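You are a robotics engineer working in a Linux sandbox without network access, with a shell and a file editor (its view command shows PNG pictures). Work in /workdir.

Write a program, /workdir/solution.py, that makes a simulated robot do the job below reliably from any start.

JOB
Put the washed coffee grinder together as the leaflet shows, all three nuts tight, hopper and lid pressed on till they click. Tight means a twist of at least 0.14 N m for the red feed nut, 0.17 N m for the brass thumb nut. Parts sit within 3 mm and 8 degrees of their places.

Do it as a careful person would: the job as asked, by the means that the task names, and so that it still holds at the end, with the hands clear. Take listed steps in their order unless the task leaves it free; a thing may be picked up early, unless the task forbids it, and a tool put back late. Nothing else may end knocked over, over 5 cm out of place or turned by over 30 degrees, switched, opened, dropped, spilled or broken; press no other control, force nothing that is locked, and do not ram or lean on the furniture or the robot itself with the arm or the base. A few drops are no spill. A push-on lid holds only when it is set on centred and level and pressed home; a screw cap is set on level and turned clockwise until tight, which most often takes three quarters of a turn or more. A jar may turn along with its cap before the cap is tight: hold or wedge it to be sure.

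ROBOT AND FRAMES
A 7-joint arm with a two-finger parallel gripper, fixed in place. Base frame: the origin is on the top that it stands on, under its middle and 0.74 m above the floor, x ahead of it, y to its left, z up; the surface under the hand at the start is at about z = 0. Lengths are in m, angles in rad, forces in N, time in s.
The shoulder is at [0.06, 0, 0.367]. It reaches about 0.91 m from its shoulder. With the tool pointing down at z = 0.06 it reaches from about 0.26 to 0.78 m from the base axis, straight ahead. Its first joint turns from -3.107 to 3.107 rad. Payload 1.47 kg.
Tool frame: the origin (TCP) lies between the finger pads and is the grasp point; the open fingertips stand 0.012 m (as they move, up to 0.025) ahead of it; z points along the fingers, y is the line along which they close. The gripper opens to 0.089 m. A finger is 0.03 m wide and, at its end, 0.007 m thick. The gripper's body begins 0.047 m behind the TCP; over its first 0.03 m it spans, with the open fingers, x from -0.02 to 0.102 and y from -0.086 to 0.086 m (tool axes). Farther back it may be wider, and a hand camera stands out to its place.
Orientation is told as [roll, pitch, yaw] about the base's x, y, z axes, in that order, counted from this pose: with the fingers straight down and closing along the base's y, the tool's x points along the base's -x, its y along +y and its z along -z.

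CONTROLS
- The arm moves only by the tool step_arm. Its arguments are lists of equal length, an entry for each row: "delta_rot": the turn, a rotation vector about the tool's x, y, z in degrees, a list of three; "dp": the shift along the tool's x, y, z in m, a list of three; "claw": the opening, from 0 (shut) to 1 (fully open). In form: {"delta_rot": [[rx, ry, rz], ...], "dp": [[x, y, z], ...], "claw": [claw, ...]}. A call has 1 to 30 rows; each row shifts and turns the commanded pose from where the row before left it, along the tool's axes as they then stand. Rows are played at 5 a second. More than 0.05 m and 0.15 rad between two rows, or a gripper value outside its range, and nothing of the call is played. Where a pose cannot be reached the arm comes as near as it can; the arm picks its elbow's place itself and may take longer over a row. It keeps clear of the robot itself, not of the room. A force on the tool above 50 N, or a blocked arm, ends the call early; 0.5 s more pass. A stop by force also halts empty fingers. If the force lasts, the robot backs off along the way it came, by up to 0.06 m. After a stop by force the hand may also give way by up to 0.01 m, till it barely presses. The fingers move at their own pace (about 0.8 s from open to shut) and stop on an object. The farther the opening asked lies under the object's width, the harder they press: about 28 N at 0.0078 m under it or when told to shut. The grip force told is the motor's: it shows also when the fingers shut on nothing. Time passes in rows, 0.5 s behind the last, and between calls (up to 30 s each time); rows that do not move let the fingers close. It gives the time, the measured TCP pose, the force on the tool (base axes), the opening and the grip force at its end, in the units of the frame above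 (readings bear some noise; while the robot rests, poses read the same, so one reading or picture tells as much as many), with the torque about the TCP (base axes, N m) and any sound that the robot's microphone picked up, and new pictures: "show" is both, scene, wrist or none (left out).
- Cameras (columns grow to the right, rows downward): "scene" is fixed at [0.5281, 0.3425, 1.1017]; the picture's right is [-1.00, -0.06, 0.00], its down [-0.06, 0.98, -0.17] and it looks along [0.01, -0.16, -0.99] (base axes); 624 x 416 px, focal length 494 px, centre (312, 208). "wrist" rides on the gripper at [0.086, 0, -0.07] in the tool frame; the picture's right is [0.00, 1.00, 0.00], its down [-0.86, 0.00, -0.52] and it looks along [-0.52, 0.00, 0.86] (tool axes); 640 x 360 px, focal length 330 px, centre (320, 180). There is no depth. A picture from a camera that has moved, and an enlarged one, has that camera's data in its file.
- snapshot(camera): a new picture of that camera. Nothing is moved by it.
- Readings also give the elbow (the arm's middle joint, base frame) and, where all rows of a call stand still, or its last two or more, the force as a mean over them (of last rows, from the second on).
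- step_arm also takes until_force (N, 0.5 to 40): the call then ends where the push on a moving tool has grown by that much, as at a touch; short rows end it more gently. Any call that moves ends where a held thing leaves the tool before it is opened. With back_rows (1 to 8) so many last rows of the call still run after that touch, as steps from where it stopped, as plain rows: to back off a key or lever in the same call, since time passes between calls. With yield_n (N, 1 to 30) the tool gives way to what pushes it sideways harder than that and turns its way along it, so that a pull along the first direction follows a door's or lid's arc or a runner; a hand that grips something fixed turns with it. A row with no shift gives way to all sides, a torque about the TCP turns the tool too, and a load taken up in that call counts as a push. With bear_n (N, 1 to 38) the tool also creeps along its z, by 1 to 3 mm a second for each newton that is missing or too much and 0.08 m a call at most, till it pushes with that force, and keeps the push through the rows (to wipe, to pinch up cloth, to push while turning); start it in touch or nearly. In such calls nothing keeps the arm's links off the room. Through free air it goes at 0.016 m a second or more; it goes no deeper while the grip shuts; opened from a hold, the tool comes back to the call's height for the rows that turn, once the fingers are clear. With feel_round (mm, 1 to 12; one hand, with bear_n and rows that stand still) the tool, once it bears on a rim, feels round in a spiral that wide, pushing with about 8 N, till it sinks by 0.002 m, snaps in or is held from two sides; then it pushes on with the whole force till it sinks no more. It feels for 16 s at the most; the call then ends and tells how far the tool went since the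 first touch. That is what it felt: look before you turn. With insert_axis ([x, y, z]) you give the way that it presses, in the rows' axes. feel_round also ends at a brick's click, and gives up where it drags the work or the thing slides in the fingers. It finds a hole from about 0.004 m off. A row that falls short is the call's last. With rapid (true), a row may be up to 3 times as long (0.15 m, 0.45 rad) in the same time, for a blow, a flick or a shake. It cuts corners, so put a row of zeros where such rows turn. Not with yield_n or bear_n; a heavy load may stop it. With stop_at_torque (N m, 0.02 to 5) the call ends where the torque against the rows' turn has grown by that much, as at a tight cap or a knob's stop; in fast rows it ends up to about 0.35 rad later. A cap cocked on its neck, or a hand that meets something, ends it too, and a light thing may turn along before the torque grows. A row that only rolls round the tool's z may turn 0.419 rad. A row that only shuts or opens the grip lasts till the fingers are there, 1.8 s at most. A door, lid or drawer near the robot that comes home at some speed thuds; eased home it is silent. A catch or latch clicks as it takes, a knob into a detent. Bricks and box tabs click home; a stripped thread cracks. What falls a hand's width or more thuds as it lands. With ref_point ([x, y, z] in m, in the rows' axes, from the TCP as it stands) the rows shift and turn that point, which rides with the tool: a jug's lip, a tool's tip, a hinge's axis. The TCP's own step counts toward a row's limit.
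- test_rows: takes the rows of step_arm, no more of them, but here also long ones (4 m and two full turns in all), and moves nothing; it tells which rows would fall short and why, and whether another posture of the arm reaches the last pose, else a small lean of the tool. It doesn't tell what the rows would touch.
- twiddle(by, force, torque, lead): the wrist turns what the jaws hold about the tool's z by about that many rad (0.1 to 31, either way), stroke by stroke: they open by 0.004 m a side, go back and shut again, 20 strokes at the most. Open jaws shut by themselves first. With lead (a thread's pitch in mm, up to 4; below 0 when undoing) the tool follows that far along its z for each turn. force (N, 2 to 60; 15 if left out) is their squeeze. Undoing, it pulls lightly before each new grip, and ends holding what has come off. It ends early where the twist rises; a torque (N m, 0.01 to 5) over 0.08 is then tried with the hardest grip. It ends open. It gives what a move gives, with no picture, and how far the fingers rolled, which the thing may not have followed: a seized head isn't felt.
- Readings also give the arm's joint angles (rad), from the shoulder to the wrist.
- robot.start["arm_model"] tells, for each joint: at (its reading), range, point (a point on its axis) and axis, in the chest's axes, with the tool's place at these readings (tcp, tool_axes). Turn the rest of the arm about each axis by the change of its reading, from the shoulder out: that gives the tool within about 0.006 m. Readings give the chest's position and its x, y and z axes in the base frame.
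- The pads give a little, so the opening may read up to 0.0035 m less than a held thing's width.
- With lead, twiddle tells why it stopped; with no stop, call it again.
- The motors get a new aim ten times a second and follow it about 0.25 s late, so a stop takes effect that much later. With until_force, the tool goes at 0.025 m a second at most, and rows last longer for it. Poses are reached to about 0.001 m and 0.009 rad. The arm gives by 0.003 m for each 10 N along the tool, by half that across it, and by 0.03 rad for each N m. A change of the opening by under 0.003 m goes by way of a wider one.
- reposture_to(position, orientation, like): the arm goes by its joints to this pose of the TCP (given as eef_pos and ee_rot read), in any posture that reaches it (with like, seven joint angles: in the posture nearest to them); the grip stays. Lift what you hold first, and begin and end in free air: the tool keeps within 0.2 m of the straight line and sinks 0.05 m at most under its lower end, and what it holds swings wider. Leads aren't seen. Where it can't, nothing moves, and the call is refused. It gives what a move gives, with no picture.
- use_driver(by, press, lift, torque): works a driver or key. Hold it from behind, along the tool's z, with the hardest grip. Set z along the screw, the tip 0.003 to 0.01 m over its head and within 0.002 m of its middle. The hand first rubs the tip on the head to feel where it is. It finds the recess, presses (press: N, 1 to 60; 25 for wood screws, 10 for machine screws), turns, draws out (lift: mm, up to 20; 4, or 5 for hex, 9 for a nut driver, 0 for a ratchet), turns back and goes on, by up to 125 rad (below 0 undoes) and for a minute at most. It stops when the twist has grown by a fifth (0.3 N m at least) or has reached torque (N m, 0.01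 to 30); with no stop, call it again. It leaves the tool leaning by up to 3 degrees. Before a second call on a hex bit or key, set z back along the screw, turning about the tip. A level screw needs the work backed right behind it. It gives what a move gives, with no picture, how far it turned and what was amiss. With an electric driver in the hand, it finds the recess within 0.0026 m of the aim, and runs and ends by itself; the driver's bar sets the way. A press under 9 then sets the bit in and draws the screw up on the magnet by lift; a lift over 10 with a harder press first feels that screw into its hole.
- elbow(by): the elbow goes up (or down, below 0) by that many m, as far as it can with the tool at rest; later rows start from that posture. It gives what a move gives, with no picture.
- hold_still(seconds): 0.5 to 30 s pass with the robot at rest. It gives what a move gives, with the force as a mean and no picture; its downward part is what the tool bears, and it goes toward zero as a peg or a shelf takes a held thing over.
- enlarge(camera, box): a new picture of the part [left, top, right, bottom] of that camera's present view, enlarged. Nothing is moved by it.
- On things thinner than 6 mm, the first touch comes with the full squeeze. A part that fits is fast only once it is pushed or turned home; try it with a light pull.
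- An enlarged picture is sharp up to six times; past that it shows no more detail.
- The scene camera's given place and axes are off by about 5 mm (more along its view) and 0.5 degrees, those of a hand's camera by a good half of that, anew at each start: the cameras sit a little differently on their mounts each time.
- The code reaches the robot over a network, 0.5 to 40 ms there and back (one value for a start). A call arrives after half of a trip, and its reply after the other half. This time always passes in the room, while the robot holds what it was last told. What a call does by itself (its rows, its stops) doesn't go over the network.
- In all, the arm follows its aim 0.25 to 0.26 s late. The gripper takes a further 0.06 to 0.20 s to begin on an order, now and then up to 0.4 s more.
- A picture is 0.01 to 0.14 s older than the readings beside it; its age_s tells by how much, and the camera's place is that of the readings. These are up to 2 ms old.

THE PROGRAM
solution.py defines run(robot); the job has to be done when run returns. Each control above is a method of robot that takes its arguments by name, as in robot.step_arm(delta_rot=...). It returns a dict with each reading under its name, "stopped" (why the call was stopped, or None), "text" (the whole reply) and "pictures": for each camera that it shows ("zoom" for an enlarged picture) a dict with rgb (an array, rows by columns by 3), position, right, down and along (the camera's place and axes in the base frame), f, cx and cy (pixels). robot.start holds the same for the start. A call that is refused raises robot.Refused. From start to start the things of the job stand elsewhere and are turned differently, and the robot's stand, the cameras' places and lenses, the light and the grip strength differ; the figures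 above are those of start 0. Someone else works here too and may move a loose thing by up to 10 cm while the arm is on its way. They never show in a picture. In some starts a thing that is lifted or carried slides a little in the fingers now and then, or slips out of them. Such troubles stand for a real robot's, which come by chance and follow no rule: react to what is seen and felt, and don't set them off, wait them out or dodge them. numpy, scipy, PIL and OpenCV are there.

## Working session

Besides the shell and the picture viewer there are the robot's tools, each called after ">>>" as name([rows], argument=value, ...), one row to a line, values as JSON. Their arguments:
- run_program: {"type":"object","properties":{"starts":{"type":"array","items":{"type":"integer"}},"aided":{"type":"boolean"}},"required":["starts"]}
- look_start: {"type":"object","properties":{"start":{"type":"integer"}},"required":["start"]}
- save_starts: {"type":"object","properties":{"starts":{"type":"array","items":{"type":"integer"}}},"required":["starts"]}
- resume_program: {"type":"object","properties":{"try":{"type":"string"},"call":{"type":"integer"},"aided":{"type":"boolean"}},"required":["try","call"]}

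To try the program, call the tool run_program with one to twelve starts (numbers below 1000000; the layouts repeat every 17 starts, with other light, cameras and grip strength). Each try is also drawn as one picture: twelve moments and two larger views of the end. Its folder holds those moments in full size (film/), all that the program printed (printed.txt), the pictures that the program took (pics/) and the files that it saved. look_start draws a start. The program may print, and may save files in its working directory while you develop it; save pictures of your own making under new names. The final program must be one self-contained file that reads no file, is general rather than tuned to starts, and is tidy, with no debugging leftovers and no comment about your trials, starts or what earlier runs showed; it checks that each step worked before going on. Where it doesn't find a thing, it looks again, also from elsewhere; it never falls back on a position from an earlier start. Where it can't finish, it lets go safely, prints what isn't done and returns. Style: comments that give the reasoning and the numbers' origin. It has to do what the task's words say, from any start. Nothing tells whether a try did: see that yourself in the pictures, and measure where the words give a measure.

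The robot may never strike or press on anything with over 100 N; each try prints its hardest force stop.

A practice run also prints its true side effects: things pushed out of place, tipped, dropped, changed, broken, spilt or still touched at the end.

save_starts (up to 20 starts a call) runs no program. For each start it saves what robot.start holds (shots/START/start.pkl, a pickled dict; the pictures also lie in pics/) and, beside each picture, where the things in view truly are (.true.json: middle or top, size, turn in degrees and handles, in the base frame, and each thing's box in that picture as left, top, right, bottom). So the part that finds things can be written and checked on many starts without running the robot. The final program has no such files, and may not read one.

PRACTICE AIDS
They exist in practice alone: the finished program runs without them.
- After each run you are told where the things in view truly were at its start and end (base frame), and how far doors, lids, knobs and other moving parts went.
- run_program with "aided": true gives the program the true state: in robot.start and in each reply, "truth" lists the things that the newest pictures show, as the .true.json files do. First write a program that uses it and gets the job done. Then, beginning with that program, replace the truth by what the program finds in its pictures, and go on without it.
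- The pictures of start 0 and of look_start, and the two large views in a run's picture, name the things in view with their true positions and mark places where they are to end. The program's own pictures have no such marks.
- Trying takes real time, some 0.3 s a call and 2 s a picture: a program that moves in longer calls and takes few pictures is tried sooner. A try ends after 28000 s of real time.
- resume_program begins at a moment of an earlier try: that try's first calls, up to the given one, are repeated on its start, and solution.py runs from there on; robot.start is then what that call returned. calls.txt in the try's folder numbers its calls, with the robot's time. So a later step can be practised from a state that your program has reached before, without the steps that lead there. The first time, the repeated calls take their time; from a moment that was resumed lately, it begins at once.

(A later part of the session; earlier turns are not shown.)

```bash
cd /workdir; for d in runs/038_start{0,1,3,4,6,9}; do echo "== $d"; grep -h "^DROP\|^[a-z].*: \|search \[\|examined\|PUSHED\|REFUSED\|   rows \|ARM ROOM\|set down" $d/log.txt | grep -v "^fitted" | cut -c1-150 | uniq | head -36; done
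```

```text
== runs/038_start0
grounds chute: the fingers did not close on it
   examined fit8 grounds chute  2 pics [328.54 -71.58  13.81] on base [-147.   43.] tilt 0 foot 0.0 t114
DROP 1 grounds chute [-48.93 -40.5 ] {'[-43. -16.  86.] tilt 0'}
grounds chute: dropped
   REFUSED reposture_to [ 2.47 -0.19 -0.38  2.21 -0.07  1.11  0.06] [2.1662427334338017, -0.1793895416493863, -0.09375, 2.216066929897326, -0.01875176
   search ['0.44 [-43. -14.  83.] t2', '0.43 [-43. -14.  85.] t4', '0.42 [-43. -14.  84.] t1', '0.41 [-43. -13.  84.] t3']
   examined fit12 grounds chute  2 pics [384.22  32.95  84.18] on base [-43. -14.] tilt 0 foot 70.2 t344
DROP 2 grounds sweeper [  9.14 -11.9 ] {'[-44. -20.  84.] tilt 141'}
grounds sweeper: it is not to be seen on its seat
   REFUSED reposture_to [ 2.38 -0.18 -0.29  2.22 -0.06  1.1   0.05] [2.0160805886287396, -0.1725919986917931, 0.05466666666666664, 2.2192429519223666,
   search ['0.51 [-45. -21.  88.] t142', '0.50 [-45. -21.  87.] t142', '0.50 [-45. -21.  87.] t142', '0.49 [-44. -21.  88.] t142']
   examined fit25 grounds sweeper  2 pics [390.93  31.38  87.59] on base [-44. -21.] tilt 141 foot 70.5 t664
   set down tilt 132 t699 wall 875 #567 p [ 359.2 -216.1  127.6] err [-0.7 -1.  -0.5] w 61.7 F [0.5 0.4 0.7] tw -0.0 lean -0.0 q7 0.0
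   examined fit28 grounds sweeper  2 pics [ 356.71 -215.16   16.31] on base [-291.   16.] tilt 141 foot -0.8 t716
   set down tilt 64 t759 wall 923 #600 p [ 356.2 -193.3  121.5] err [-0.79  0.46  0.4 ] w 61.9 F [0.5 0.6 0.6] tw 2.2 lean -0.7 q7 -0.5
   examined fit31 grounds sweeper  2 pics [ 351.   -232.79    6.48] on base [-308.   22.] tilt 0 foot 0.0 t774
DROP 3 cone burr [-3.08 -2.95] {'[-44.  13.  79.] tilt 180'}
cone burr: it is not to be seen on its seat
   REFUSED reposture_to [ 2.38 -0.18 -0.29  2.22 -0.06  1.1   0.05] [2.010008587650606, -0.1726704775646379, 0.05933333333333335, 2.217357345841269, 0
   examined fit48 cone burr None 2 pics [ -33.1  -134.87   15.25] on base [-206.  405.] tilt 90 foot 0.0 t1064
== runs/038_start1
grounds chute: it has slipped out of the fingers
   REFUSED reposture_to [-1.55 -0.69 -0.03  2.52  0.21  1.51 -2.28] [-1.2423631509375905, -0.7256137936869396, -0.26549999999999996, 2.521648873964335
   search ['0.22 [17. 38. 89.] t21', '0.22 [-18. -46.  82.] t22', '0.22 [16. 37. 97.] t77', '0.21 [-33. -44.  89.] t29']
   examined fit10 grounds chute None 2 pics [ 419.75 -327.63   89.  ] on base [17. 38.] tilt 21 foot 70.3 t257
   examined fit11 grounds chute None 2 pics [ 392.78 -241.15   82.18] on base [-18. -46.] tilt 22 foot 63.3 t268
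   examined fit12 grounds chute None 2 pics [ 420.52 -326.38   96.67] on base [16. 37.] tilt 77 foot 78.5 t279
   examined fit13 grounds chute None 2 pics [ 405.14 -233.27   89.29] on base [-33. -44.] tilt 29 foot 65.2 t289
grounds chute: the grounds chute is nowhere to be seen
   REFUSED reposture_to [-1.55 -0.69 -0.04  2.51  0.21  1.51 -2.28] [-1.239701941232031, -0.726104745804585, -0.26749999999999996, 2.521678650868924, 
   search ['0.21 [-28. -48.  74.] t33', '0.21 [20. 37. 97.] t45', '0.21 [ 34. -42.  96.] t20', '0.20 [23. 37. 87.] t39']
   examined fit14 grounds chute None 2 pics [ 399.18 -232.87   74.23] on base [-28. -48.] tilt 33 foot 52.9 t447
   examined fit15 grounds chute None 2 pics [ 417.4  -329.02   97.39] on base [20. 37.] tilt 45 foot 76.4 t460
   examined fit16 grounds chute None 2 pics [ 355.4  -278.2    96.45] on base [ 34. -42.] tilt 20 foot 75.6 t470
   examined fit17 grounds chute None 2 pics [ 423.52 -247.58   84.89] on base [-37. -21.] tilt 85 foot 65.4 t481
   examined fit18 grounds chute None 2 pics [ 397.62 -240.27   88.98] on base [-22. -44.] tilt 52 foot 66.5 t491
grounds chute: the grounds chute is nowhere to be seen
   REFUSED reposture_to [-1.55 -0.69 -0.04  2.51  0.21  1.51 -2.28] [-1.239701941232031, -0.726104745804585, -0.26749999999999996, 2.521678650868924, 
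   search ['0.21 [-37. -48.  84.] t29', '0.21 [29. 37. 90.] t31', '0.21 [38. 38. 88.] t17', '0.21 [21. 62. 83.] t43']
   examined fit19 grounds chute None 2 pics [ 406.29 -227.05   84.38] on base [-37. -48.] tilt 29 foot 63.7 t653
   examined fit20 grounds chute None 2 pics [ 410.32 -335.02   89.76] on base [29. 37.] tilt 31 foot 69.8 t664
   examined fit21 grounds chute None 2 pics [ 433.13 -348.75   82.7 ] on base [21. 62.] tilt 43 foot 62.3 t675
   examined fit22 grounds chute None 2 pics [ 390.98 -245.01   89.89] on base [-14. -44.] tilt 87 foot 70.9 t685
grounds chute: the grounds chute is nowhere to be seen
   REFUSED reposture_to [-1.56 -0.69 -0.03  2.52  0.22  1.51 -2.29] [-1.2437013278692404, -0.7255274274033996, -0.265, 2.521661387355284, 0.0824329442
   search ['0.21 [-19. -45.  85.] t18', '0.21 [20. 37. 93.] t41', '0.21 [ 39. -44.  89.] t30', '0.21 [ 14.  37. 100.] t30']
   examined fit23 grounds chute None 2 pics [ 393.87 -241.44   84.93] on base [-19. -45.] tilt 18 foot 67.0 t844
   examined fit24 grounds chute None 2 pics [ 417.4  -329.43   93.33] on base [20. 37.] tilt 41 foot 72.6 t857
   examined fit25 grounds chute None 2 pics [ 350.54 -279.91   89.29] on base [ 39. -44.] tilt 30 foot 68.3 t870
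   examined fit26 grounds chute None 2 pics [ 421.64 -325.16   99.77] on base [14. 37.] tilt 30 foot 79.7 t880
   examined fit27 grounds chute None 2 pics [ 359.41 -284.46  122.98] on base [ 35. -34.] tilt 31 foot 101.9 t891
grounds chute: the grounds chute is nowhere to be seen
   REFUSED reposture_to [-1.54 -0.69 -0.04  2.52  0.21  1.51 -2.28] [-1.2383783354440192, -0.7265114643595401, -0.269, 2.521720743287107, 0.0800264343
   search ['0.22 [ -6. -45.  84.] t23', '0.21 [-28. -48.  84.] t55', '0.21 [-27. -46.  84.] t40', '0.21 [-34. -47.  82.] t19']
   examined fit28 grounds chute None 2 pics [ 384.27 -249.1    84.28] on base [ -6. -45.] tilt 23 foot 65.2 t1045
   examined fit29 grounds chute None 2 pics [ 398.76 -233.16   83.9 ] on base [-28. -48.] tilt 55 foot 62.2 t1055
   examined fit30 grounds chute None 2 pics [ 403.94 -230.2    86.48] on base [-34. -47.] tilt 66 foot 65.7 t1066
== runs/038_start3
grounds chute: the fingers did not close on it
   examined fit8 grounds chute  2 pics [332.22 140.01  13.81] on base [-193.  -10.] tilt 0 foot 0.0 t108
DROP 1 red feed nut [11.74 -1.28] {'[ 135. -180.   11.] tilt 90'}
red feed nut: it is not to be seen on its seat
   examined fit37 red feed nut  2 pics [643.72 338.8   10.99] on base [ 135. -181.] tilt 89 foot 0.0 t335
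   rows 1 of 14 [ 0.08  0.59  0.45  1.92  2.03  0.02 -2.44] room 172
   rows 1 of 13 [-0.23  0.79  0.9   1.86  1.77 -0.34 -2.34] room 161
   rows 1 of 12 [-0.26  0.91  1.02  1.72  1.88 -0.56 -2.51] room 157
   rows 1 of 11 [-0.24  0.99  1.05  1.6   1.95 -0.72 -2.6 ] room 154
   rows 1 of 10 [-0.19  1.05  1.06  1.47  2.   -0.87 -2.66] room 140
   rows 1 of 9 [-0.13  1.12  1.07  1.31  2.05 -1.01 -2.72] room 121
   rows 1 of 8 [-0.07  1.19  1.06  1.13  2.08 -1.15 -2.78] room 103
   rows 1 of 7 [ 0.01  1.27  1.06  0.93  2.1  -1.29 -2.84] room 107
   rows 1 of 6 [ 0.19  1.46  1.27  0.45  1.89 -1.55 -2.99] room 138
red feed nut: the hand did not get there: it fell short
   rows 1 of 14 [ 0.19  1.46  1.27  0.45  1.89 -1.55 -2.99] room 137
   rows 1 of 13 [ 0.19  1.46  1.27  0.45  1.89 -1.55 -2.99] room 137
   rows 1 of 12 [ 0.19  1.46  1.27  0.45  1.89 -1.55 -2.99] room 137
   rows 1 of 11 [ 0.17  1.47  1.28  0.49  1.88 -1.57 -2.88] room 133
   rows 1 of 10 [ 0.11  1.52  1.49  0.56  1.7  -1.65 -2.74] room 122
   rows 1 of 9 [ 0.14  1.52  1.45  0.48  1.75 -1.66 -2.7 ] room 122
   rows 1 of 8 [ 0.13  1.5   1.27  0.48  1.95 -1.64 -2.63] room 116
   rows 1 of 7 [ 0.08  1.5   1.29  0.55  1.97 -1.64 -2.52] room 104
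   rows 1 of 6 [ 0.05  1.51  1.29  0.56  2.   -1.65 -2.44] room 95
   rows 1 of 5 [ 0.02  1.48  1.16  0.6   2.16 -1.62 -2.37] room 85
   rows 1 of 4 [-0.05  1.46  1.16  0.7   2.2  -1.59 -2.25] room 70
   rows 1 of 3 [-0.12  1.45  1.16  0.79  2.24 -1.56 -2.15] room 56
   rows 1 of 5 [-0.19  1.44  1.16  0.89  2.29 -1.52 -2.05] room 40
   ARM ROOM 23 #326 [-0.09  1.64  1.15  0.66  2.21 -1.47 -2.17]
   set down tilt 10 t394 wall 361 #328 p [531.3 137.3 121.7] err [-0.51  0.74  0.7 ] w 34.1 F [ 0.2  0.  -1. ] tw -0.8 lean -0.4 q7 -2.0
   rows 1 of 15 [-0.2   1.44  1.19  0.9   2.27 -1.52 -2.05] room 39
   rows 1 of 14 [-0.19  1.45  1.19  0.9   2.27 -1.52 -2.05] room 39
   rows 1 of 13 [-0.19  1.45  1.19  0.9   2.27 -1.52 -2.05] room 39
   rows 1 of 12 [-0.22  1.39  1.17  1.02  2.24 -1.47 -2.05] room 44
   rows 1 of 11 [-0.24  1.35  1.16  1.13  2.21 -1.43 -2.04] room 50
   rows 1 of 10 [-0.27  1.29  1.16  1.25  2.17 -1.37 -2.04] room 66
== runs/038_start4
   set down tilt 0 t96 wall 114 #72 p [156.6 391.3 136.7] err [ 2.4 -0.9 -0.5] w 39.3 F [-0.3 -0.6 -0.3] tw 1.5 lean -0.0 q7 -1.4
ring burr: the fingers did not close on it
   examined fit66 ring burr  2 pics [ 421.   -293.47    9.71] on base [-215.  -34.] tilt 0 foot 0.0 t754
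DROP 1 brass thumb nut [ 1.45 -2.91] {'[410.  87.   8.] tilt 0', '[-110.   -3.    8.] tilt 180'}
brass thumb nut: it is not to be seen on its seat
   examined fit89 brass thumb nut  2 pics [ 365.78 -198.84    6.32] on base [-109.   -3.] tilt 179 foot -0.6 t971
   set down tilt 180 t1017 wall 866 #679 p [ 454.  -243.8  122.2] err [-0.9 -1.7 -0.2] w 36.6 F [ 0.5 -0.2 -0.8] tw -0.0 lean -0.5 q7 0.0
   examined fit92 brass thumb nut  2 pics [ 454.94 -244.23    6.32] on base [-174.  -79.] tilt 180 foot -0.5 t1029
   rows 1 of 4 [-0.04  1.13  0.11  1.28  2.16 -1.52 -0.6 ] room 175
   rows 1 of 3 [-0.06  1.25  0.11  1.08  2.19 -1.64 -0.63] room 166
   ARM ROOM 17 #697 [-0.12  1.65  0.11  0.78  2.11 -1.53 -0.59]
   ARM ROOM 13 #698 [-0.12  1.67  0.11  0.76  2.1  -1.54 -0.6 ]
   rows 1 of 24 [-0.07  1.43  0.15  0.92  2.14 -1.64 -0.61] room 105
   rows 1 of 23 [-0.08  1.31  0.15  1.05  2.15 -1.64 -0.6 ] room 142
   rows 1 of 22 [-0.03  1.21  0.04  1.1   2.23 -1.62 -0.67] room 177
   set down tilt 94 t1073 wall 918 #714 p [ 499.4 -202.3  121.1] err [-0.3  1.2  0. ] w 36.8 F [-0.5  0.4 -0.9] tw -0.8 lean -0.4 q7 -2.2
   rows 1 of 7 [-0.94  0.78  0.85  1.64  2.44 -1.01 -2.31] room 173
   rows 1 of 6 [-0.97  0.71  0.86  1.75  2.41 -0.92 -2.32] room 168
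   rows 1 of 5 [-0.99  0.65  0.88  1.84  2.38 -0.83 -2.33] room 166
   rows 1 of 4 [-1.02  0.58  0.89  1.94  2.35 -0.73 -2.34] room 162
   rows 1 of 3 [-1.07  0.51  0.92  2.03  2.32 -0.62 -2.37] room 158
   rows 1 of 18 [-0.94  0.56  0.77  2.09  2.18 -0.51 -2.21] room 149
   rows 1 of 17 [-1.03  0.52  0.88  2.04  2.32 -0.6  -2.37] room 161
   examined fit95 brass thumb nut  2 pics [ 494.84 -186.6    12.47] on base [-128. -131.] tilt 90 foot 0.0 t1092
   rows 1 of 4 [-0.66  1.13  0.78  1.05  2.53 -1.5  -2.74] room 181
   rows 1 of 3 [-0.58  1.25  0.78  0.83  2.49 -1.66 -2.84] room 184
   set down tilt 22 t1128 wall 964 #755 p [ 508.8 -152.   120.9] err [ 1.13 -1.05 -0.3 ] w 36.8 F [-0.6  0.5  0.3] tw 0.0 lean -0.4 q7 -2.8
   rows 1 of 11 [-0.62  1.4   0.96  0.83  2.28 -1.62 -2.77] room 147
   rows 1 of 10 [-0.61  1.32  0.9   0.84  2.37 -1.64 -2.79] room 171
   rows 1 of 9 [-0.58  1.24  0.8   0.84  2.48 -1.65 -2.83] room 184
   rows 1 of 5 [-0.88  0.76  0.86  1.68  2.48 -0.99 -2.62] room 189
   examined fit97 brass thumb nut  2 pics [ 497.51 -148.91    9.24] on base [ -92. -142.] tilt 0 foot 0.0 t1144
   rows 1 of 12 [-0.83  0.9   0.81  1.64  2.37 -0.95 -2.46] room 173
   rows 1 of 11 [-0.86  0.85  0.86  1.64  2.4  -1.01 -2.48] room 185
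   rows 1 of 10 [-0.87  0.81  0.88  1.61  2.45 -1.06 -2.52] room 194
   rows 1 of 9 [-0.87  0.81  0.87  1.61  2.45 -1.06 -2.52] room 193
== runs/038_start6
DROP 1 grounds chute [-44.98  41.53] {'[ 68. -34.  84.] tilt 90'}
grounds chute: dropped
   REFUSED reposture_to [-1.93 -0.77 -0.41  2.51 -0.01  1.48 -1.99] [-1.372014986669368, -1.0514243204472722, -0.75, 2.4915430920358963, -0.3330238022
   search ['0.29 [ 71. -33.  87.] t65', '0.28 [ 70. -33.  87.] t67', '0.26 [  1.  71. 107.] t12', '0.25 [23. 63. 77.] t17']
   examined fit9 grounds chute None 2 pics [ 180.24 -326.17   86.87] on base [ 71. -33.] tilt 65 foot 69.0 t264
   examined fit10 grounds chute None 2 pics [  74.38 -392.62  107.18] on base [ 1. 71.] tilt 12 foot 90.7 t275
   examined fit11 grounds chute None 2 pics [  82.93 -370.3    77.44] on base [23. 63.] tilt 17 foot 59.0 t286
   examined fit12 grounds chute None 2 pics [  72.71 -398.91  113.8 ] on base [-6. 72.] tilt 128 foot 94.2 t297
   examined fit13 grounds chute None 2 pics [ 178.81 -328.58  106.37] on base [ 68. -31.] tilt 106 foot 87.6 t307
   examined fit14 grounds chute None 2 pics [ 186.46 -347.     82.78] on base [ 50. -39.] tilt 98 foot 63.7 t318
grounds chute: the grounds chute is nowhere to be seen
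   REFUSED reposture_to [-2.29 -0.68 -0.13  2.5   0.16  1.5  -2.2 ] [-1.8748276783316136, -0.7690926982651984, -0.4415, 2.501009810223402, -0.02847784
   search ['0.28 [ -5.  75. 121.] t15', '0.28 [ -4.  73. 116.] t14', '0.27 [  5.  73. 116.] t51', '0.24 [ 10.  74. 117.] t59']
   examined fit15 grounds chute None 2 pics [  70.55 -398.32  121.16] on base [-5. 75.] tilt 15 foot 103.9 t499
   examined fit16 grounds chute None 2 pics [ 178.7  -330.79   86.83] on base [ 66. -31.] tilt 8 foot 70.6 t510
   examined fit17 grounds chute None 2 pics [  81.74 -371.07   80.79] on base [22. 64.] tilt 124 foot 60.6 t521
grounds chute: the grounds chute is nowhere to be seen
   search ['0.38 [ 66. -31.  84.] t91', '0.28 [ 71. -32.  87.] t65', '0.28 [ 71. -32.  88.] t63', '0.26 [ -4.  74. 121.] t27']
   examined fit18 grounds chute  2 pics [ 179.34 -330.83   84.54] on base [ 66. -32.] tilt 90 foot 70.7 t679
   PUSHED grounds chute by [ 77.66 -19.51] t706 wall 1125 #609 p [ 220.4 -317.   202.8] err [ 0.41  1.22 -1.04] w 0.0 F [-0.3 -0.3 -1. ] tw -0.7 lean 
   examined fit19 grounds chute None 2 pics [ 257.   -350.34   84.54] on base [  49. -110.] tilt 90 foot 70.7 t720
   examined fit20 grounds chute None 1 pics [-149.02  154.46   13.8 ] on base [540. 313.] tilt 90 foot -0.0 t912
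   search ['0.28 [ -6.  73. 117.] t21', '0.27 [ -2.  71. 108.] t12', '0.27 [ -4.  73. 117.] t12', '0.26 [25. 64. 84.] t20']
   examined fit21 grounds chute None 2 pics [  72.19 -398.79  116.54] on base [-6. 73.] tilt 21 foot 97.2 t969
   examined fit22 grounds chute None 2 pics [  81.74 -368.34   83.94] on base [25. 64.] tilt 20 foot 65.0 t980
   examined fit23 grounds chute None 2 pics [  69.14 -410.67  127.83] on base [-18.  76.] tilt 156 foot 107.2 t990
   examined fit24 grounds chute None 2 pics [  75.   -406.98  128.16] on base [-14.  70.] tilt 61 foot 106.2 t1001
grounds chute: the grounds chute is nowhere to be seen
   search ['0.28 [ -1.  71. 111.] t20', '0.27 [ -5.  74. 122.] t14', '0.26 [ -1.  73. 117.] t33', '0.24 [24. 67. 80.] t15']
   examined fit25 grounds chute None 2 pics [  73.86 -394.47  110.59] on base [-1. 71.] tilt 20 foot 91.6 t1211
   examined fit26 grounds chute None 2 pics [  79.4  -369.12   79.52] on base [24. 67.] tilt 15 foot 61.6 t1222
   examined fit27 grounds chute None 2 pics [  72.05 -407.43  124.12] on base [-14.  73.] tilt 105 foot 102.1 t1233
grounds chute: the grounds chute is nowhere to be seen
   search ['0.27 [  1.  73. 115.] t29', '0.27 [ -3.  74. 119.] t67', '0.27 [ -7.  72. 110.] t42', '0.26 [  3.  73. 116.] t24']
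   examined fit28 grounds chute None 2 pics [  72.56 -392.29  114.77] on base [ 1. 73.] tilt 29 foot 94.1 t1436
   examined fit29 grounds chute None 2 pics [  71.41 -395.79  118.59] on base [-3. 74.] tilt 67 foot 97.5 t1447
== runs/038_start9
grounds sweeper: the fingers did not close on it
   examined fit14 grounds sweeper  2 pics [ 741.45 -233.22    6.48] on base [223. 324.] tilt 0 foot 0.0 t139
cone burr: it has slipped out of the fingers
   examined fit25 cone burr  2 pics [ 372.41 -279.75    7.5 ] on base [148. -40.] tilt 0 foot 0.0 t224
DROP 1 brass thumb nut [0.36 0.52] {'[-432.   83.    8.] tilt 0', '[-144.   15.    8.] tilt 0'}
brass thumb nut: it is not to be seen on its seat
   examined fit84 brass thumb nut  2 pics [329.8   15.12   9.24] on base [-144.   15.] tilt 0 foot 0.0 t822
DROP 2 brass thumb nut [-10.25   2.11] {'[-433.   83.    8.] tilt 0', '[-177.  -94.    8.] tilt 180'}
brass thumb nut: it is not to be seen on its seat
   examined fit94 brass thumb nut  2 pics [216.43  11.13   6.85] on base [-177.  -94.] tilt 179 foot -0.2 t973
   set down tilt 180 t1006 wall 853 #656 p [510.6 -89.  122. ] err [0.8 1.2 0.6] w 36.7 F [-0.1  0.1  0.8] tw -0.0 lean -0.3 q7 0.0
   examined fit96 brass thumb nut  2 pics [515.37 -91.08   6.26] on base [ 16. 156.] tilt 178 foot -1.0 t1016
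   rows 1 of 21 [ 0.82  0.36 -0.77  2.56  0.45 -0.14  0.17] room 170
   rows 1 of 20 [ 0.98  0.45 -0.88  2.54  0.55 -0.12  0.26] room 172
   rows 1 of 19 [ 1.11  0.55 -0.97  2.52  0.64 -0.08  0.36] room 174
   rows 1 of 18 [ 1.23  0.67 -1.05  2.48  0.7   0.01  0.47] room 180
   rows 1 of 17 [ 1.31  0.8  -1.12  2.44  0.74  0.1   0.6 ] room 187
   rows 1 of 16 [ 1.38  0.94 -1.18  2.4   0.75  0.23  0.74] room 194
   rows 1 of 15 [ 1.42  1.06 -1.22  2.35  0.75  0.35  0.88] room 197
   rows 1 of 14 [ 1.44  1.16 -1.25  2.29  0.72  0.48  1.02] room 196
   rows 1 of 13 [ 1.44  1.24 -1.28  2.23  0.69  0.6   1.14] room 196
brass thumb nut: it has slipped out of the fingers
   REFUSED reposture_to [ 0.54 -0.77  0.39  2.61  0.38  0.98 -0.31] [-0.010767768258005909, -1.0436379206047321, 0.75, 2.5629076573379757, 0.822738579
   search ['0.28 [-21.  50. 120.] t96', '0.25 [-22.  53. 119.] t89', '0.23 [-22.  53. 117.] t89', '0.23 [66. 29. 78.] t80']
   examined fit99 brass thumb nut None 2 pics [403.56 -89.95 119.61] on base [-21.  50.] tilt 96 foot 106.7 t1282
   examined fit100 brass thumb nut None 2 pics [405.79 -88.26 118.98] on base [-22.  53.] tilt 89 foot 106.5 t1292
   examined fit101 brass thumb nut None 2 pics [ 410.98 -179.23   77.95] on base [66. 29.] tilt 80 foot 65.0 t1303
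   examined fit102 brass thumb nut None 2 pics [406.49 -89.11 134.76] on base [-21.  54.] tilt 97 foot 121.8 t1313
   examined fit103 brass thumb nut None 2 pics [404.99 -98.54 133.42] on base [-12.  49.] tilt 76 foot 120.5 t1324
brass thumb nut: the brass thumb nut is nowhere to be seen
   search ['0.26 [-32.  53. 112.] t89', '0.21 [67. 36. 78.] t80', '0.21 [-20.  53. 136.] t90', '0.21 [-40.  53. 105.] t89']
   examined fit104 brass thumb nut None 2 pics [402.76 -79.04 111.65] on base [-32.  53.] tilt 89 foot 99.2 t1484
   examined fit105 brass thumb nut None 2 pics [ 417.88 -177.98   78.06] on base [67. 36.] tilt 80 foot 65.1 t1495
   examined fit106 brass thumb nut None 2 pics [406.29 -89.8  136.49] on base [-20.  53.] tilt 90 foot 124.1 t1506
   examined fit107 brass thumb nut None 2 pics [387.81 -72.88  79.79] on base [-42.  41.] tilt 86 foot 67.2 t1516
   examined fit108 brass thumb nut None 2 pics [401.02 -69.29  77.3 ] on base [-41.  55.] tilt 87 foot 64.8 t1526
```

```bash
cd /workdir; for d in runs/038_start{11,12,13,14,15,16}; do echo "== $d"; grep -h "^DROP\|^[a-z].*: \|search \[\|examined\|PUSHED\|REFUSED\|   rows \|ARM ROOM\|set down" $d/log.txt | grep -v "^fitted" | cut -c1-150 | uniq | head -30; done; tail -5 runs/038_start13/printed.txt; tail -3 runs/038_start13/calls.txt
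```

```text
== runs/038_start11
   set down tilt 0 t154 wall 184 #109 p [542.6 -77.  131.2] err [-1.2 -0.9  0.3] w 33.0 F [-0.3  0.4 -0.6] tw 0.0 lean 0.7 q7 0.0
grounds sweeper: it has slipped out of the fingers
   examined fit22 grounds sweeper  2 pics [ 545.37 -134.27    6.48] on base [ -15. -208.] tilt 0 foot 0.0 t199
cone burr: the fingers no longer hold it
   examined fit33 cone burr  2 pics [ 532.03 -168.02    7.5 ] on base [ -20. -173.] tilt 0 foot 0.0 t277
spacer sleeve: it has slipped out of the fingers
spacer sleeve: it is not to be seen on its seat
   examined fit64 spacer sleeve  2 pics [ 456.27 -204.09   10.  ] on base [  29. -104.] tilt 0 foot 0.0 t659
burr carrier: it has slipped out of the fingers
   examined fit75 burr carrier  2 pics [ 690.34 -446.91   12.15] on base [-295.   -7.] tilt 0 foot 0.0 t742
burr carrier: it has slipped out of the fingers
   examined fit80 burr carrier  2 pics [ 695.34 -436.75   12.15] on base [-294.  -19.] tilt 0 foot 0.0 t791
burr carrier: it has slipped out of the fingers
   examined fit85 burr carrier  2 pics [ 760.57 -393.22   12.15] on base [-329.  -89.] tilt 0 foot 0.0 t848
brass thumb nut: it has slipped out of the fingers
   examined fit113 brass thumb nut  2 pics [412.39 -91.79   6.69] on base [ 122. -180.] tilt 177 foot -0.6 t1070
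   set down tilt 96 t1109 wall 1069 #741 p [494.5 -39.3 120.6] err [-1.16 -1.13 -0.7 ] w 36.4 F [-0.9  0.1  0.2] tw 0.0 lean -0.4 q7 -0.0
   examined fit115 brass thumb nut  2 pics [477.74 -37.91  12.43] on base [  91. -259.] tilt 90 foot 0.0 t1129
   set down tilt 54 t1165 wall 1137 #770 p [461.2 -96.7 123.2] err [ 0.6   0.44 -0.6 ] w 37.2 F [0.4 0.1 0.2] tw -0.0 lean -0.7 q7 0.1
   examined fit117 brass thumb nut  2 pics [460.83 -95.    11.97] on base [  78. -201.] tilt 46 foot -0.6 t1191
brass thumb nut: it has slipped out of the fingers
   examined fit120 brass thumb nut  2 pics [ 585.52 -101.43   12.68] on base [ -34. -256.] tilt 90 foot 0.3 t1235
   ARM ROOM -2 #834 [ 0.67  1.37 -0.33  1.77  1.6  -0.86 -0.02]
   set down tilt 28 t1267 wall 1253 #836 p [571.  -86.7 120.5] err [ 0.9 -0.1  0.2] w 36.8 F [-0.3 -0.5  0.7] tw -0.8 lean 1.2 q7 -0.1
   examined fit122 brass thumb nut  2 pics [574.2  -92.23   9.24] on base [ -20. -259.] tilt 0 foot 0.0 t1279
DROP 1 orange scale ring [10.88  7.42] {'[ -78. -329. -733.] tilt 0'}
orange scale ring: it is not to be seen on its seat
   search ['0.25 [-40. -37. 112.] t80', '0.24 [-42.  44. 146.] t83', '0.22 [-40. -37. 109.] t80', '0.22 [-32.  49. 103.] t82']
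   examined fit148 orange scale ring None 2 pics [ 483.17 -295.46  112.34] on base [-40. -37.] tilt 80 foot 83.7 t1935
   examined fit149 orange scale ring None 2 pics [ 444.96 -367.26  145.59] on base [-42.  44.] tilt 83 foot 117.0 t1946
== runs/038_start12
   set down tilt 0 t804 wall 831 #516 p [422.5  42.2 155.1] err [-2.4 -1.1  0.3] w 68.5 F [ 0.5 -0.6  0. ] tw 0.0 lean -0.1 q7 0.0
DROP 1 brass thumb nut [-19.6   25.84] {'[-115.    1.    8.] tilt 0', '[-229.  122.    8.] tilt 0'}
brass thumb nut: dropped
   examined fit79 brass thumb nut  2 pics [299.8  -33.9    9.24] on base [-115.    1.] tilt 0 foot 0.0 t918
   set down tilt 0 t962 wall 1022 #614 p [506.9 -35.8 125.8] err [0.03 0.76 0.7 ] w 36.5 F [-0.6 -0.7 -0.3] tw -0.0 lean -0.6 q7 0.0
DROP 2 brass thumb nut [24.73 22.44] {'[-229.  122.    8.] tilt 0', '[-60.  34.  78.] tilt 0'}
brass thumb nut: dropped
   search ['0.54 [-60.  34.  79.] t4', '0.54 [-60.  34.  79.] t4', '0.53 [-61.  34.  79.] t7', '0.53 [-60.  34.  79.] t1']
   examined fit88 brass thumb nut  2 pics [361.   -52.41  79.59] on base [-60.  34.] tilt 1 foot 70.2 t1144
DROP 3 orange scale ring [ 6.61 -6.75] {'[ 13.  -0. 140.] tilt 25'}
orange scale ring: it is not to be seen on its seat
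   search ['0.44 [ 12.  -1. 140.] t25', '0.44 [ 13.  -1. 140.] t27', '0.44 [ 13.  -1. 140.] t24', '0.44 [ 13.  -1. 140.] t26']
   examined fit109 orange scale ring  2 pics [ 384.55 -129.1   139.72] on base [13. -1.] tilt 25 foot 121.9 t1756
   set down tilt 0 t1790 wall 2119 #1037 p [ 502.9 -255.4  119.1] err [-0.4  1.4  0.5] w 68.0 F [-0.4 -0.6  0.4] tw 0.8 lean 0.5 q7 -2.1
DROP 4 bean hopper [4.7  0.25] {'[  1.  -0. 163.] tilt 0'}
bean hopper: fell into place
DROP 5 grinder lid [-2.93 -1.31] {'[ -66. -123.   13.] tilt 180'}
grinder lid: it is not to be seen on its seat
   examined fit130 grinder lid  2 pics [ 241.42 -153.77   18.06] on base [ -66. -123.] tilt 179 foot -0.2 t2033
   set down tilt 72 t2073 wall 2349 #1235 p [ 401.8 -312.5  117.5] err [ 0.28  1.03 -0.5 ] w 69.5 F [-0.2 -0.5 -0.3] tw -2.2 lean 1.2 q7 2.7
   examined fit133 grinder lid None 2 pics [ 383.56 -317.44   27.55] on base [ 150. -129.] tilt 72 foot -0.2 t2092
   examined fit134 grinder lid  2 pics [ 413.97 -318.55    7.92] on base [ 172. -108.] tilt 0 foot 0.0 t2108
== runs/038_start13
DROP 1 cone burr [-0.87  6.75] {'[-296.  195. -731.] tilt 0'}
cone burr: it is not to be seen on its seat
   rows 1 of 40 [ 1.1   0.84  1.74  2.25 -0.03  1.56 -1.99] room 157
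   rows 1 of 39 [ 1.1   0.84  1.74  2.25 -0.03  1.56 -1.99] room 157
   rows 1 of 38 [ 1.1   0.84  1.74  2.25 -0.03  1.56 -1.99] room 157
   REFUSED reposture_to [ 1.02  0.85  1.73  2.24 -0.04  1.55 -1.98] [1.0467002416882578, -0.22555676520249196, 1.4040000000000001, 2.1847267132805537,
   rows 1 of 37 [ 1.02  0.85  1.73  2.24 -0.04  1.55 -1.98] room 191
   REFUSED reposture_to [ 0.96  0.85  1.71  2.23 -0.05  1.55 -1.98] [1.0050370096871966, -0.12183669572271966, 1.39, 2.18432389532321, 0.5421375718495
   rows 1 of 36 [ 0.96  0.85  1.71  2.23 -0.05  1.55 -1.98] room 225
   REFUSED reposture_to [ 0.89  0.86  1.69  2.22 -0.07  1.54 -1.97] [0.9531683946231532, -0.04645483980062621, 1.3760000000000001, 2.180304259188775, 
   rows 1 of 35 [ 0.89  0.86  1.69  2.22 -0.07  1.54 -1.97] room 259
   REFUSED reposture_to [ 0.8   0.87  1.69  2.21 -0.08  1.53 -1.96] [0.8787651741390732, 0.012342543317892172, 1.3786666666666667, 2.174737726951585, 
   rows 1 of 34 [ 0.8   0.87  1.69  2.21 -0.08  1.53 -1.96] room 296
   REFUSED reposture_to [ 0.73  0.85  1.67  2.19 -0.09  1.53 -1.97] [0.8196760603351105, 0.06372291568770382, 1.3633333333333333, 2.168126613825124, 0
   rows 1 of 33 [ 0.73  0.85  1.67  2.19 -0.09  1.53 -1.97] room 333
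   REFUSED reposture_to [ 0.65  0.86  1.67  2.19 -0.1   1.52 -1.97] [0.7472052544813564, 0.11163074905200593, 1.36, 2.1609249626453053, 0.407196736456
   rows 1 of 32 [ 0.65  0.86  1.67  2.19 -0.1   1.52 -1.97] room 331
   rows 1 of 31 [ 1.09  0.06  0.91  2.15  0.44  1.66 -2.58] room 268
   search ['0.19 [ 30.  72. 125.] t120', '0.16 [ 56. -30.  81.] t96', '0.16 [ 53. -19. 114.] t75', '0.16 [ 60. -20.  99.] t104']
   examined fit30 cone burr None 2 pics [ 510.84 -117.87  125.2 ] on base [30. 72.] tilt 120 foot 111.6 t469
   examined fit31 cone burr None 2 pics [ 486.26 -220.18   80.78] on base [ 56. -30.] tilt 96 foot 65.7 t480
   examined fit32 cone burr None 2 pics [ 489.   -208.93  114.1 ] on base [ 53. -19.] tilt 75 foot 97.4 t490
   examined fit33 cone burr None 2 pics [ 494.07 -213.66   98.6 ] on base [ 60. -20.] tilt 104 foot 83.9 t501
   examined fit34 cone burr None 2 pics [ 423.77 -128.99  127.88] on base [-42.  21.] tilt 85 foot 112.0 t514
cone burr: the cone burr is nowhere to be seen
   REFUSED reposture_to [-1.59 -0.72 -0.07  2.53  0.19  1.51 -2.23] [-1.3042081827810228, -0.7581578074771617, -0.28400000000000003, 2.539172772885226
   REFUSED reposture_to [-1.44 -0.71  0.25  2.79 -0.09  1.21 -0.96] [-1.1996988750905146, -0.6823364161250192, 0.027666666666666617, 2.789846750356167
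   search ['0.23 [ 28.  49. 108.] t81', '0.21 [ 42. -50.  79.] t107', '0.20 [82. 19. 81.] t87', '0.19 [40. 58. 82.] t155']
   examined fit35 cone burr None 2 pics [ 498.74 -137.27  107.51] on base [28. 49.] tilt 81 foot 91.3 t681
   examined fit36 cone burr None 2 pics [ 464.39 -231.72   78.88] on base [ 42. -50.] tilt 107 foot 64.3 t692
== runs/038_start14
burr carrier: it has slipped out of the fingers
   examined fit55 burr carrier  2 pics [ 658.63 -340.77   12.15] on base [ 199. -176.] tilt 0 foot 0.0 t565
DROP 1 ring burr [ -3.88 -17.9 ] {'[ -75. -204.   11.] tilt 180'}
ring burr: it is not to be seen on its seat
   examined fit73 ring burr  2 pics [ 447.13 -517.65   11.62] on base [ -74. -204.] tilt 178 foot -1.3 t736
   rows 1 of 9 [-0.04  0.82 -0.74  2.01  0.53  0.02  0.38] room 110
   rows 1 of 8 [ 0.08  0.92 -0.86  1.99  0.57  0.08  0.52] room 104
   rows 1 of 7 [ 0.17  1.02 -0.96  1.96  0.6   0.16  0.66] room 97
   rows 1 of 6 [ 0.25  1.13 -1.05  1.92  0.61  0.27  0.81] room 97
   set down tilt 102 t789 wall 660 #501 p [ 581.9 -349.5  128.4] err [-0.4  0.  -0.6] w 56.8 F [ 0.  -0.3  0.9] tw 0.8 lean -0.4 q7 -0.5
   examined fit76 ring burr  2 pics [ 576.42 -345.8    22.31] on base [ 129. -134.] tilt 90 foot -0.0 t803
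ring burr: the fingers no longer hold it
   examined fit79 ring burr  2 pics [ 579.49 -335.29   12.38] on base [ 137. -127.] tilt 178 foot -0.5 t845
ring burr: it has slipped out of the fingers
   examined fit82 ring burr  2 pics [ 604.83 -317.7    12.49] on base [ 168. -126.] tilt 178 foot -0.4 t907
   set down tilt 94 t947 wall 813 #596 p [ 579.4 -338.2  121.4] err [ 0.94  0.4  -0.6 ] w 56.8 F [ 0.5  0.5 -0.3] tw 1.5 lean -0.7 q7 -1.0
   examined fit85 ring burr  2 pics [ 571.33 -349.58   22.02] on base [ 122. -134.] tilt 90 foot -0.4 t961
   set down tilt 26 t999 wall 857 #625 p [ 570.1 -347.7  129.9] err [-1.8  0.2 -0.6] w 56.3 F [ 1.   0.5 -0.7] tw -1.5 lean 1.2 q7 2.3
   examined fit87 ring burr  2 pics [ 563.98 -358.69    9.71] on base [ 111. -137.] tilt 0 foot 0.0 t1018
DROP 2 throat plate [ 4.44 -2.29] {'[  42. -163.   11.] tilt 180'}
throat plate: it is not to be seen on its seat
   examined fit103 throat plate  2 pics [ 520.84 -419.05   15.58] on base [  41. -163.] tilt 179 foot -0.5 t1162
   rows 1 of 13 [ 0.23  0.8  -0.78  2.05  0.72 -0.01  0.19] room 141
   rows 1 of 12 [ 0.36  0.91 -0.91  2.03  0.76  0.05  0.33] room 141
   rows 1 of 11 [ 0.46  1.04 -1.03  2.    0.78  0.15  0.5 ] room 142
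   rows 1 of 10 [ 0.53  1.16 -1.11  1.97  0.78  0.26  0.66] room 144
   rows 1 of 9 [ 0.57  1.28 -1.19  1.92  0.76  0.38  0.82] room 148
   set down tilt 60 t1219 wall 1035 #780 p [ 620.5 -271.3  150. ] err [-2.   1.5 -1.8] w 69.5 F [-0.6 -0.5 -0.3] tw -1.5 lean -1.0 q7 0.9
   examined fit105 throat plate  2 pics [ 608.16 -248.      6.12] on base [209. -71.] tilt 0 foot 0.0 t1232
brass thumb nut: the fingers did not close on it
== runs/038_start15
   set down tilt 0 t98 wall 127 #77 p [426.2  37.  138.2] err [0.03 0.13 0.3 ] w 39.2 F [-0.8  0.6  0.4] tw 1.5 lean -0.1 q7 -1.3
DROP 1 grounds chute [-17.27 100.9 ] {'[105.  18.  14.] tilt 90'}
grounds chute: dropped
   examined fit15 grounds chute  2 pics [ 527.21 -162.68   13.87] on base [103.  20.] tilt 91 foot -0.8 t186
   set down tilt 0 t223 wall 242 #169 p [ 631.9 -155.   121.7] err [ 0.85  0.4  -0.1 ] w 33.5 F [-0.3  0.  -0.7] tw 0.0 lean 0.1 q7 0.1
   set down tilt 4 t259 wall 269 #185 p [586.8 -95.2 120.4] err [ 1.23 -0.39 -0.6 ] w 48.6 F [ 0.6 -1.4 -0.6] tw -0.0 lean -0.6 q7 0.0
   examined fit22 grounds chute  2 pics [569.91 -95.18  13.81] on base [176.  53.] tilt 0 foot 0.0 t271
DROP 2 grounds sweeper [-28.73 -13.72] {'[-37.   6.  89.] tilt 24'}
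grounds sweeper: dropped
   REFUSED reposture_to [-0.9  -0.94 -0.64  2.55 -0.2   1.5  -1.76] [-1.1832854335856067, -0.8097926028248712, -0.4425, 2.555502965230131, -0.04017277
   rows 1 of 42 [ 1.22  0.96  1.74  2.25 -0.11  1.55 -1.89] room 131
   rows 1 of 41 [ 1.22  0.96  1.74  2.25 -0.11  1.55 -1.89] room 131
   rows 1 of 40 [ 1.22  0.96  1.74  2.25 -0.11  1.55 -1.89] room 131
   rows 1 of 39 [ 1.13  0.96  1.74  2.25 -0.12  1.53 -1.87] room 164
   rows 1 of 38 [ 1.03  0.96  1.74  2.25 -0.13  1.51 -1.86] room 200
   rows 1 of 37 [ 0.94  0.97  1.74  2.26 -0.15  1.49 -1.85] room 235
   rows 1 of 36 [ 0.85  0.97  1.74  2.26 -0.16  1.48 -1.83] room 271
   rows 1 of 35 [ 0.75  0.97  1.74  2.26 -0.17  1.46 -1.81] room 308
   rows 1 of 34 [ 0.66  0.98  1.75  2.27 -0.19  1.44 -1.8 ] room 344
   rows 1 of 33 [ 0.56  0.98  1.75  2.27 -0.2   1.42 -1.78] room 377
   rows 1 of 32 [ 0.48  0.98  1.74  2.26 -0.22  1.41 -1.76] room 376
   rows 1 of 31 [ 0.39  0.98  1.75  2.27 -0.23  1.39 -1.74] room 376
   rows 1 of 30 [ 0.29  0.98  1.75  2.27 -0.24  1.37 -1.72] room 376
   rows 1 of 29 [ 0.2   0.98  1.75  2.28 -0.26  1.35 -1.71] room 376
   rows 1 of 28 [ 0.1   0.98  1.75  2.28 -0.28  1.33 -1.69] room 376
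   rows 1 of 27 [ 0.02  0.98  1.74  2.27 -0.29  1.32 -1.67] room 376
   rows 1 of 26 [-0.07  0.97  1.74  2.28 -0.29  1.29 -1.66] room 377
   rows 1 of 25 [-0.17  0.97  1.74  2.28 -0.31  1.28 -1.64] room 370
   rows 1 of 24 [-0.26  0.97  1.74  2.28 -0.32  1.26 -1.62] room 358
   rows 1 of 23 [-0.34  0.96  1.74  2.28 -0.34  1.25 -1.6 ] room 346
== runs/038_start16
cone burr: the fingers no longer hold it
   examined fit25 cone burr  2 pics [588.45 259.13   7.5 ] on base [ -95. -134.] tilt 0 foot 0.0 t218
DROP 1 orange scale ring [-3.09 -3.47] {'[  8.   8. 139.] tilt 28'}
orange scale ring: it is not to be seen on its seat
   REFUSED reposture_to [ 0.55 -0.66  0.49  2.55  0.42  0.93 -0.34] [0.1909931510126518, -0.8310456673312767, 0.75, 2.5216299906917095, 0.708345433017
   search ['0.47 [  7.   8. 139.] t29', '0.46 [  8.   8. 139.] t29', '0.44 [  7.   8. 139.] t29', '0.43 [  8.   8. 139.] t29']
   examined fit98 orange scale ring  2 pics [494.4  111.55 139.03] on base [7. 8.] tilt 28 foot 120.1 t1369
   set down tilt 0 t1401 wall 1466 #788 p [522.7 -31.2 119.2] err [1.2 0.  0.4] w 68.0 F [-0.2  0.8 -0.3] tw -0.0 lean -0.7 q7 -0.1
DROP 2 bean hopper [-18.19 -13.97] {'[-111.   31.   28.] tilt 73'}
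bean hopper: it is not to be seen on its seat
   examined fit116 bean hopper  2 pics [613.44  93.36  27.06] on base [-110.   33.] tilt 73 foot -0.3 t1543
   PUSHED bean hopper by [15.47 22.12] t1574 wall 1619 #916 p [614.1  75.9 163.3] err [-1.55  0.91 -2.63] w 0.0 F [ 0.5  0.7 -0.5] tw -0.7 lean 0.0 q7
   examined fit117 bean hopper None 2 pics [628.91 115.47  27.06] on base [-127.   12.] tilt 73 foot -0.3 t1588
   examined fit118 bean hopper  2 pics [613.97  93.73  27.01] on base [-111.   33.] tilt 74 foot -0.2 t1627
   PUSHED bean hopper by [ 20.53 -77.49] t1654 wall 1703 #982 p [618.2  72.6 165. ] err [-1.2  -0.85 -0.44] w 0.2 F [-1.1 -0.2  0.3] tw 0.1 lean 0.0 q
   examined fit119 bean hopper  2 pics [636.94  20.69  27.03] on base [-130.  107.] tilt 73 foot -0.3 t1665
   set down tilt 0 t1713 wall 1766 #1016 p [677.5 -34.6 144.7] err [-1.4  0.5 -0.3] w 68.0 F [ 0.1  0.8 -0.1] tw -1.5 lean 1.2 q7 2.3
DROP 3 grinder lid [ -9.97 -11.37] {'[  4.   1. 207.] tilt 26'}
grinder lid: it is not to be seen on its seat
   REFUSED reposture_to [ 0.5  -0.69  0.52  2.55  0.46  0.95 -0.38] [0.18087205231074194, -0.8465845565186906, 0.75, 2.5230258376356067, 0.71933684312
   search ['0.49 [  7.   2. 202.] t27', '0.49 [  7.   2. 202.] t28', '0.49 [  6.   2. 202.] t27', '0.49 [  7.   2. 202.] t27']
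   examined fit138 grinder lid  2 pics [494.78 117.79 202.13] on base [7. 2.] tilt 26 foot 184.9 t1968
   set down tilt 0 t1998 wall 2120 #1259 p [536.4 -32.4 134.2] err [ 0.21 -0.48  0.2 ] w 30.6 F [ 0.  -0.4  0. ] tw 0.0 lean 0.6 q7 -0.4
743 782.6 s enlarge
744 782.7 s enlarge
745 782.7 s enlarge
```

```bash
cd /workdir; for d in runs/03[0-8]_start*; do [ -f $d/log.txt ] && grep -A3 "left the tool\|no longer hold it" $d/log.txt | grep "left the tool\|no longer hold\|has slipped\|recover" | tr '\n' ' ' | sed 's/stopped in row/row/g; s/: the held thing left the tool; the commanded pose is now the measured one//g; s/it has slipped out of the fingers//g; s/ wall [0-9]* #[0-9]*//g; s/err \[[^]]*\]//g; s/ w [0-9.]* F \[[^]]*\]//g; s/q7 [-0-9.]*/\n/g; s/  */ /g' | sed "s|^|${d#runs/} |"; done | cut -c1-170; free -m; tail -5 runs/038_start13/log.txt | cut -c1-200; cat runs/038_start13/printed.txt | tail
```

```text
030_start101  > t85.7 z 199.7 w 15.9 row 7 {'heard': 'thud'} grounds chute: recover t86 p [327.1 200.6 199.7] tw -0.6 lean 0.4 
030_start101  burr carrier: the fingers no longer hold it recover t588 p [716.3 182.1 120.7] tw -0.1 lean 0.0 
030_start101  > t588.9 z 120.5 w 45.2 row 1 > t767.0 z 119.8 w 12.2 row 5 brass thumb nut: recover t767 p [409.5 225.9 119.8] tw 1.3 lean -0.0 
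030_start101  030_start104  > t204.8 z 182.2 w 9.5 row 14 {'heard': 'thud'} red feed nut: recover t205 p [ 345.6 -271. 182.2] tw -0.0 lean 0.0 
030_start104  brass thumb nut: the fingers no longer hold it recover t839 p [381.5 -99.3 121.9] tw -0.5 lean 0.0 
030_start104  > t839.8 z 122.0 w 12.6 row 1 030_start106 grounds chute: the fingers no longer hold it recover t83 p [246. 196.6 136.8] tw 0.3 lean -0.0 
030_start106  > t83.7 z 136.8 w 15.8 row 1 ring burr: the fingers no longer hold it recover t651 p [ 469.9 -326.4 128.1] tw -0.1 lean -0.0 
030_start106  > t652.3 z 128.9 w 32.3 row 3 031_start103  > t231.4 z 122.5 w 10.1 row 5 red feed nut: recover t231 p [ 612.7 -263.5 122.5] tw -1.1 lean 0.0 
031_start103  031_start112  > t531.7 z 182.6 w 6.0 row 10 {'heard': 'thud'} spacer sleeve: recover t532 p [ 388.7 -297. 182.6] tw -0.0 lean 0.0 
031_start112  031_start201  > t93.0 z 138.2 w 15.3 the held thing left the tool; the commanded pose is now the measured one {'heard': 'thud'} grounds chute: recover t93 p
031_start201  031_start202 ring burr: the fingers no longer hold it recover t624 p [ 612.2 -501.5 130.9] tw -0.0 lean 0.3 
031_start202  > t624.9 z 130.5 w 33.3 row 1 034_start103  > t80.3 z 130.9 w 15.0 row 6 grounds chute: recover t80 p [221.9 -30.3 130.9] tw -1.1 lean -0.5 
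034_start103  035_start103  > t90.0 z 79.2 w 15.3 row 18 grounds chute: recover t90 p [ 112.6 -294.9 79.2] tw 1.5 lean -0.5 
035_start103  > t1182.9 z 213.9 w 12.4 row 4 brass thumb nut: recover t1183 p [ 458.1 -251.1 213.9] tw 1.0 lean 0.0 
035_start103  035_start115  > t461.2 z 197.3 w 9.1 row 4 red feed nut: recover t461 p [ 455.4 -168.9 197.3] tw -0.1 lean 0.0 
035_start115  > t1293.1 z 202.2 w 12.7 row 4 brass thumb nut: recover t1293 p [ 394.3 -137.2 202.2] tw 0.1 lean 0.0 
035_start115  036_start203 grounds sweeper: the fingers no longer hold it recover t123 p [617.9 303. 127.6] tw -0.0 lean -0.0 
036_start203  > t123.6 z 127.2 w 8.5 row 2 > t694.1 z 192.6 w 30.9 row 11 throat plate: recover t694 p [501.8 119.7 192.6] tw -0.2 lean -0.0 
036_start203  036_start213  > t85.5 z 212.3 w 15.7 row 11 {'heard': 'thud'} grounds chute: recover t86 p [342.8 -24.2 212.3] tw 0.0 lean -0.0 
036_start213  > t237.6 z 118.5 w 18.9 row 5 cone burr: recover t238 p [ 601.8 -380.9 118.5] tw 0.1 lean 0.0 
036_start213  037_start1  > t125.4 z 137.8 w 15.0 row 5 grounds chute: recover t125 p [ 132.4 -306. 137.8] tw 1.6 lean 0.0 
037_start1  > t182.0 z 198.0 w 15.5 row 11 {'heard': 'thud'} grounds chute: recover t182 p [ 327.6 -261.7 198. ] tw 0.1 lean 0.0 
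037_start1  spacer sleeve: the fingers no longer hold it recover t1340 p [ 553.5 -227.5 123.5] tw 0.0 lean 0.0 
037_start1  > t1341.2 z 123.0 w 5.4 row 1 037_start5 grounds chute: the fingers no longer hold it recover t116 p [ 201.8 -278.8 137.3] tw 1.6 lean 0.0 
037_start5  > t116.6 z 137.1 w 16.3 row 2 037_start7  > t517.7 z 190.6 w 5.0 row 10 {'heard': 'thud'} spacer sleeve: recover t518 p [ 368. -345.2 190.6] tw 0.0 lean -0.2 
037_start7  037_start8 grounds chute: the fingers no longer hold it recover t324 p [267. 276.5 137.7] tw -1.5 lean 0.0 
037_start8  > t324.6 z 137.5 w 15.1 row 3 038_start1  > t96.9 z 181.6 w 24.9 row 13 {'heard': 'thud, thud'} grounds chute: recover t97 p [ 267.2 -226.4 181.6] tw 0.1 lean
038_start1  038_start11  > t173.1 z 182.4 w 9.5 row 10 {'heard': 'thud'} grounds sweeper: recover t173 p [ 465.1 -266.1 182.4] tw -0.3 lean -0.0 
038_start11  cone burr: the fingers no longer hold it recover t259 p [ 486.4 -178.4 120.2] tw -1.0 lean 0.0 
038_start11  > t260.1 z 120.0 w 18.8 row 1 > t590.0 z 187.5 w 5.5 row 12 {'heard': 'thud'} spacer sleeve: recover t590 p [ 375.1 -277. 187.5] tw -0.1 lean -0.0 
038_start11  > t726.0 z 122.8 w 45.0 row 6 burr carrier: recover t726 p [ 671.2 -420.9 122.8] tw -0.5 lean 0.5 
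038_start11  > t775.5 z 123.9 w 45.5 row 5 burr carrier: recover t776 p [ 674.6 -411.7 123.9] tw -0.6 lean 0.4 
038_start11  > t824.1 z 198.1 w 46.1 row 8 {'heard': 'thud'} burr carrier: recover t824 p [ 574.8 -372.1 198.1] tw -0.2 lean 0.4 
038_start11  > t1048.7 z 120.6 w 12.7 row 5 brass thumb nut: recover t1049 p [439.2 -52.5 120.6] tw -0.1 lean 0.0 
038_start11  > t1215.5 z 85.0 w 12.7 row 11 brass thumb nut: recover t1216 p [465.5 -99.3 85. ] tw 0.0 lean -0.8 
038_start11  038_start14  > t549.0 z 118.3 w 45.2 row 5 burr carrier: recover t549 p [ 657. -339.4 118.3] tw 0.6 lean -0.0 
038_start14  ring burr: the fingers no longer hold it recover t826 p [ 566.5 -351.9 135.8] tw 1.5 lean -0.9 
038_start14  > t827.3 z 135.9 w 32.9 row 3 > t886.2 z 129.3 w 32.9 row 1 ring burr: recover t886 p [ 557.7 -365. 129.3] tw 1.5 lean 0.8 
038_start14  038_start16 cone burr: the fingers no longer hold it recover t202 p [592.5 232.8 119.5] tw -0.1 lean 0.0 
038_start16  > t202.8 z 119.3 w 19.0 row 1 038_start9  > t202.9 z 194.0 w 18.9 row 11 {'heard': 'thud'} cone burr: recover t203 p [ 456.1 -201.6 194. ] tw -0.4 lean 0.0 
038_start9  > t1057.8 z 131.3 w 13.2 row 23 {'heard': 'thud'} brass thumb nut: recover t1058 p [569.9 -52.5 131.3] tw -0.7 lean 0.1 
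038_start9  
               total        used        free      shared  buff/cache   available
Mem:            3987         396        3276          13         574        3590
Swap:              0           0           0
   examined fit39 cone burr None 2 pics [ 501.12 -212.84   94.15] on base [ 66. -16.] tilt 93 foot 78.9 t724
   examined fit40 cone burr None 2 pics [ 469.52 -128.1   142.42] on base [-2. 44.] tilt 82 foot 126.4 t734
cone burr: the cone burr is nowhere to be seen
   recover t734 wall 1012 #681 p [ 477.7 -103.4  255.5] err [-0.06  1.24  0.36] w 88.8 F [-0.5 -0.4 -0.7] tw 1.4 lean 0.0 q7 -1.4
   swung to 0.00: -0.04 room 266 err [ 0.2  0.2 -0.5]
```

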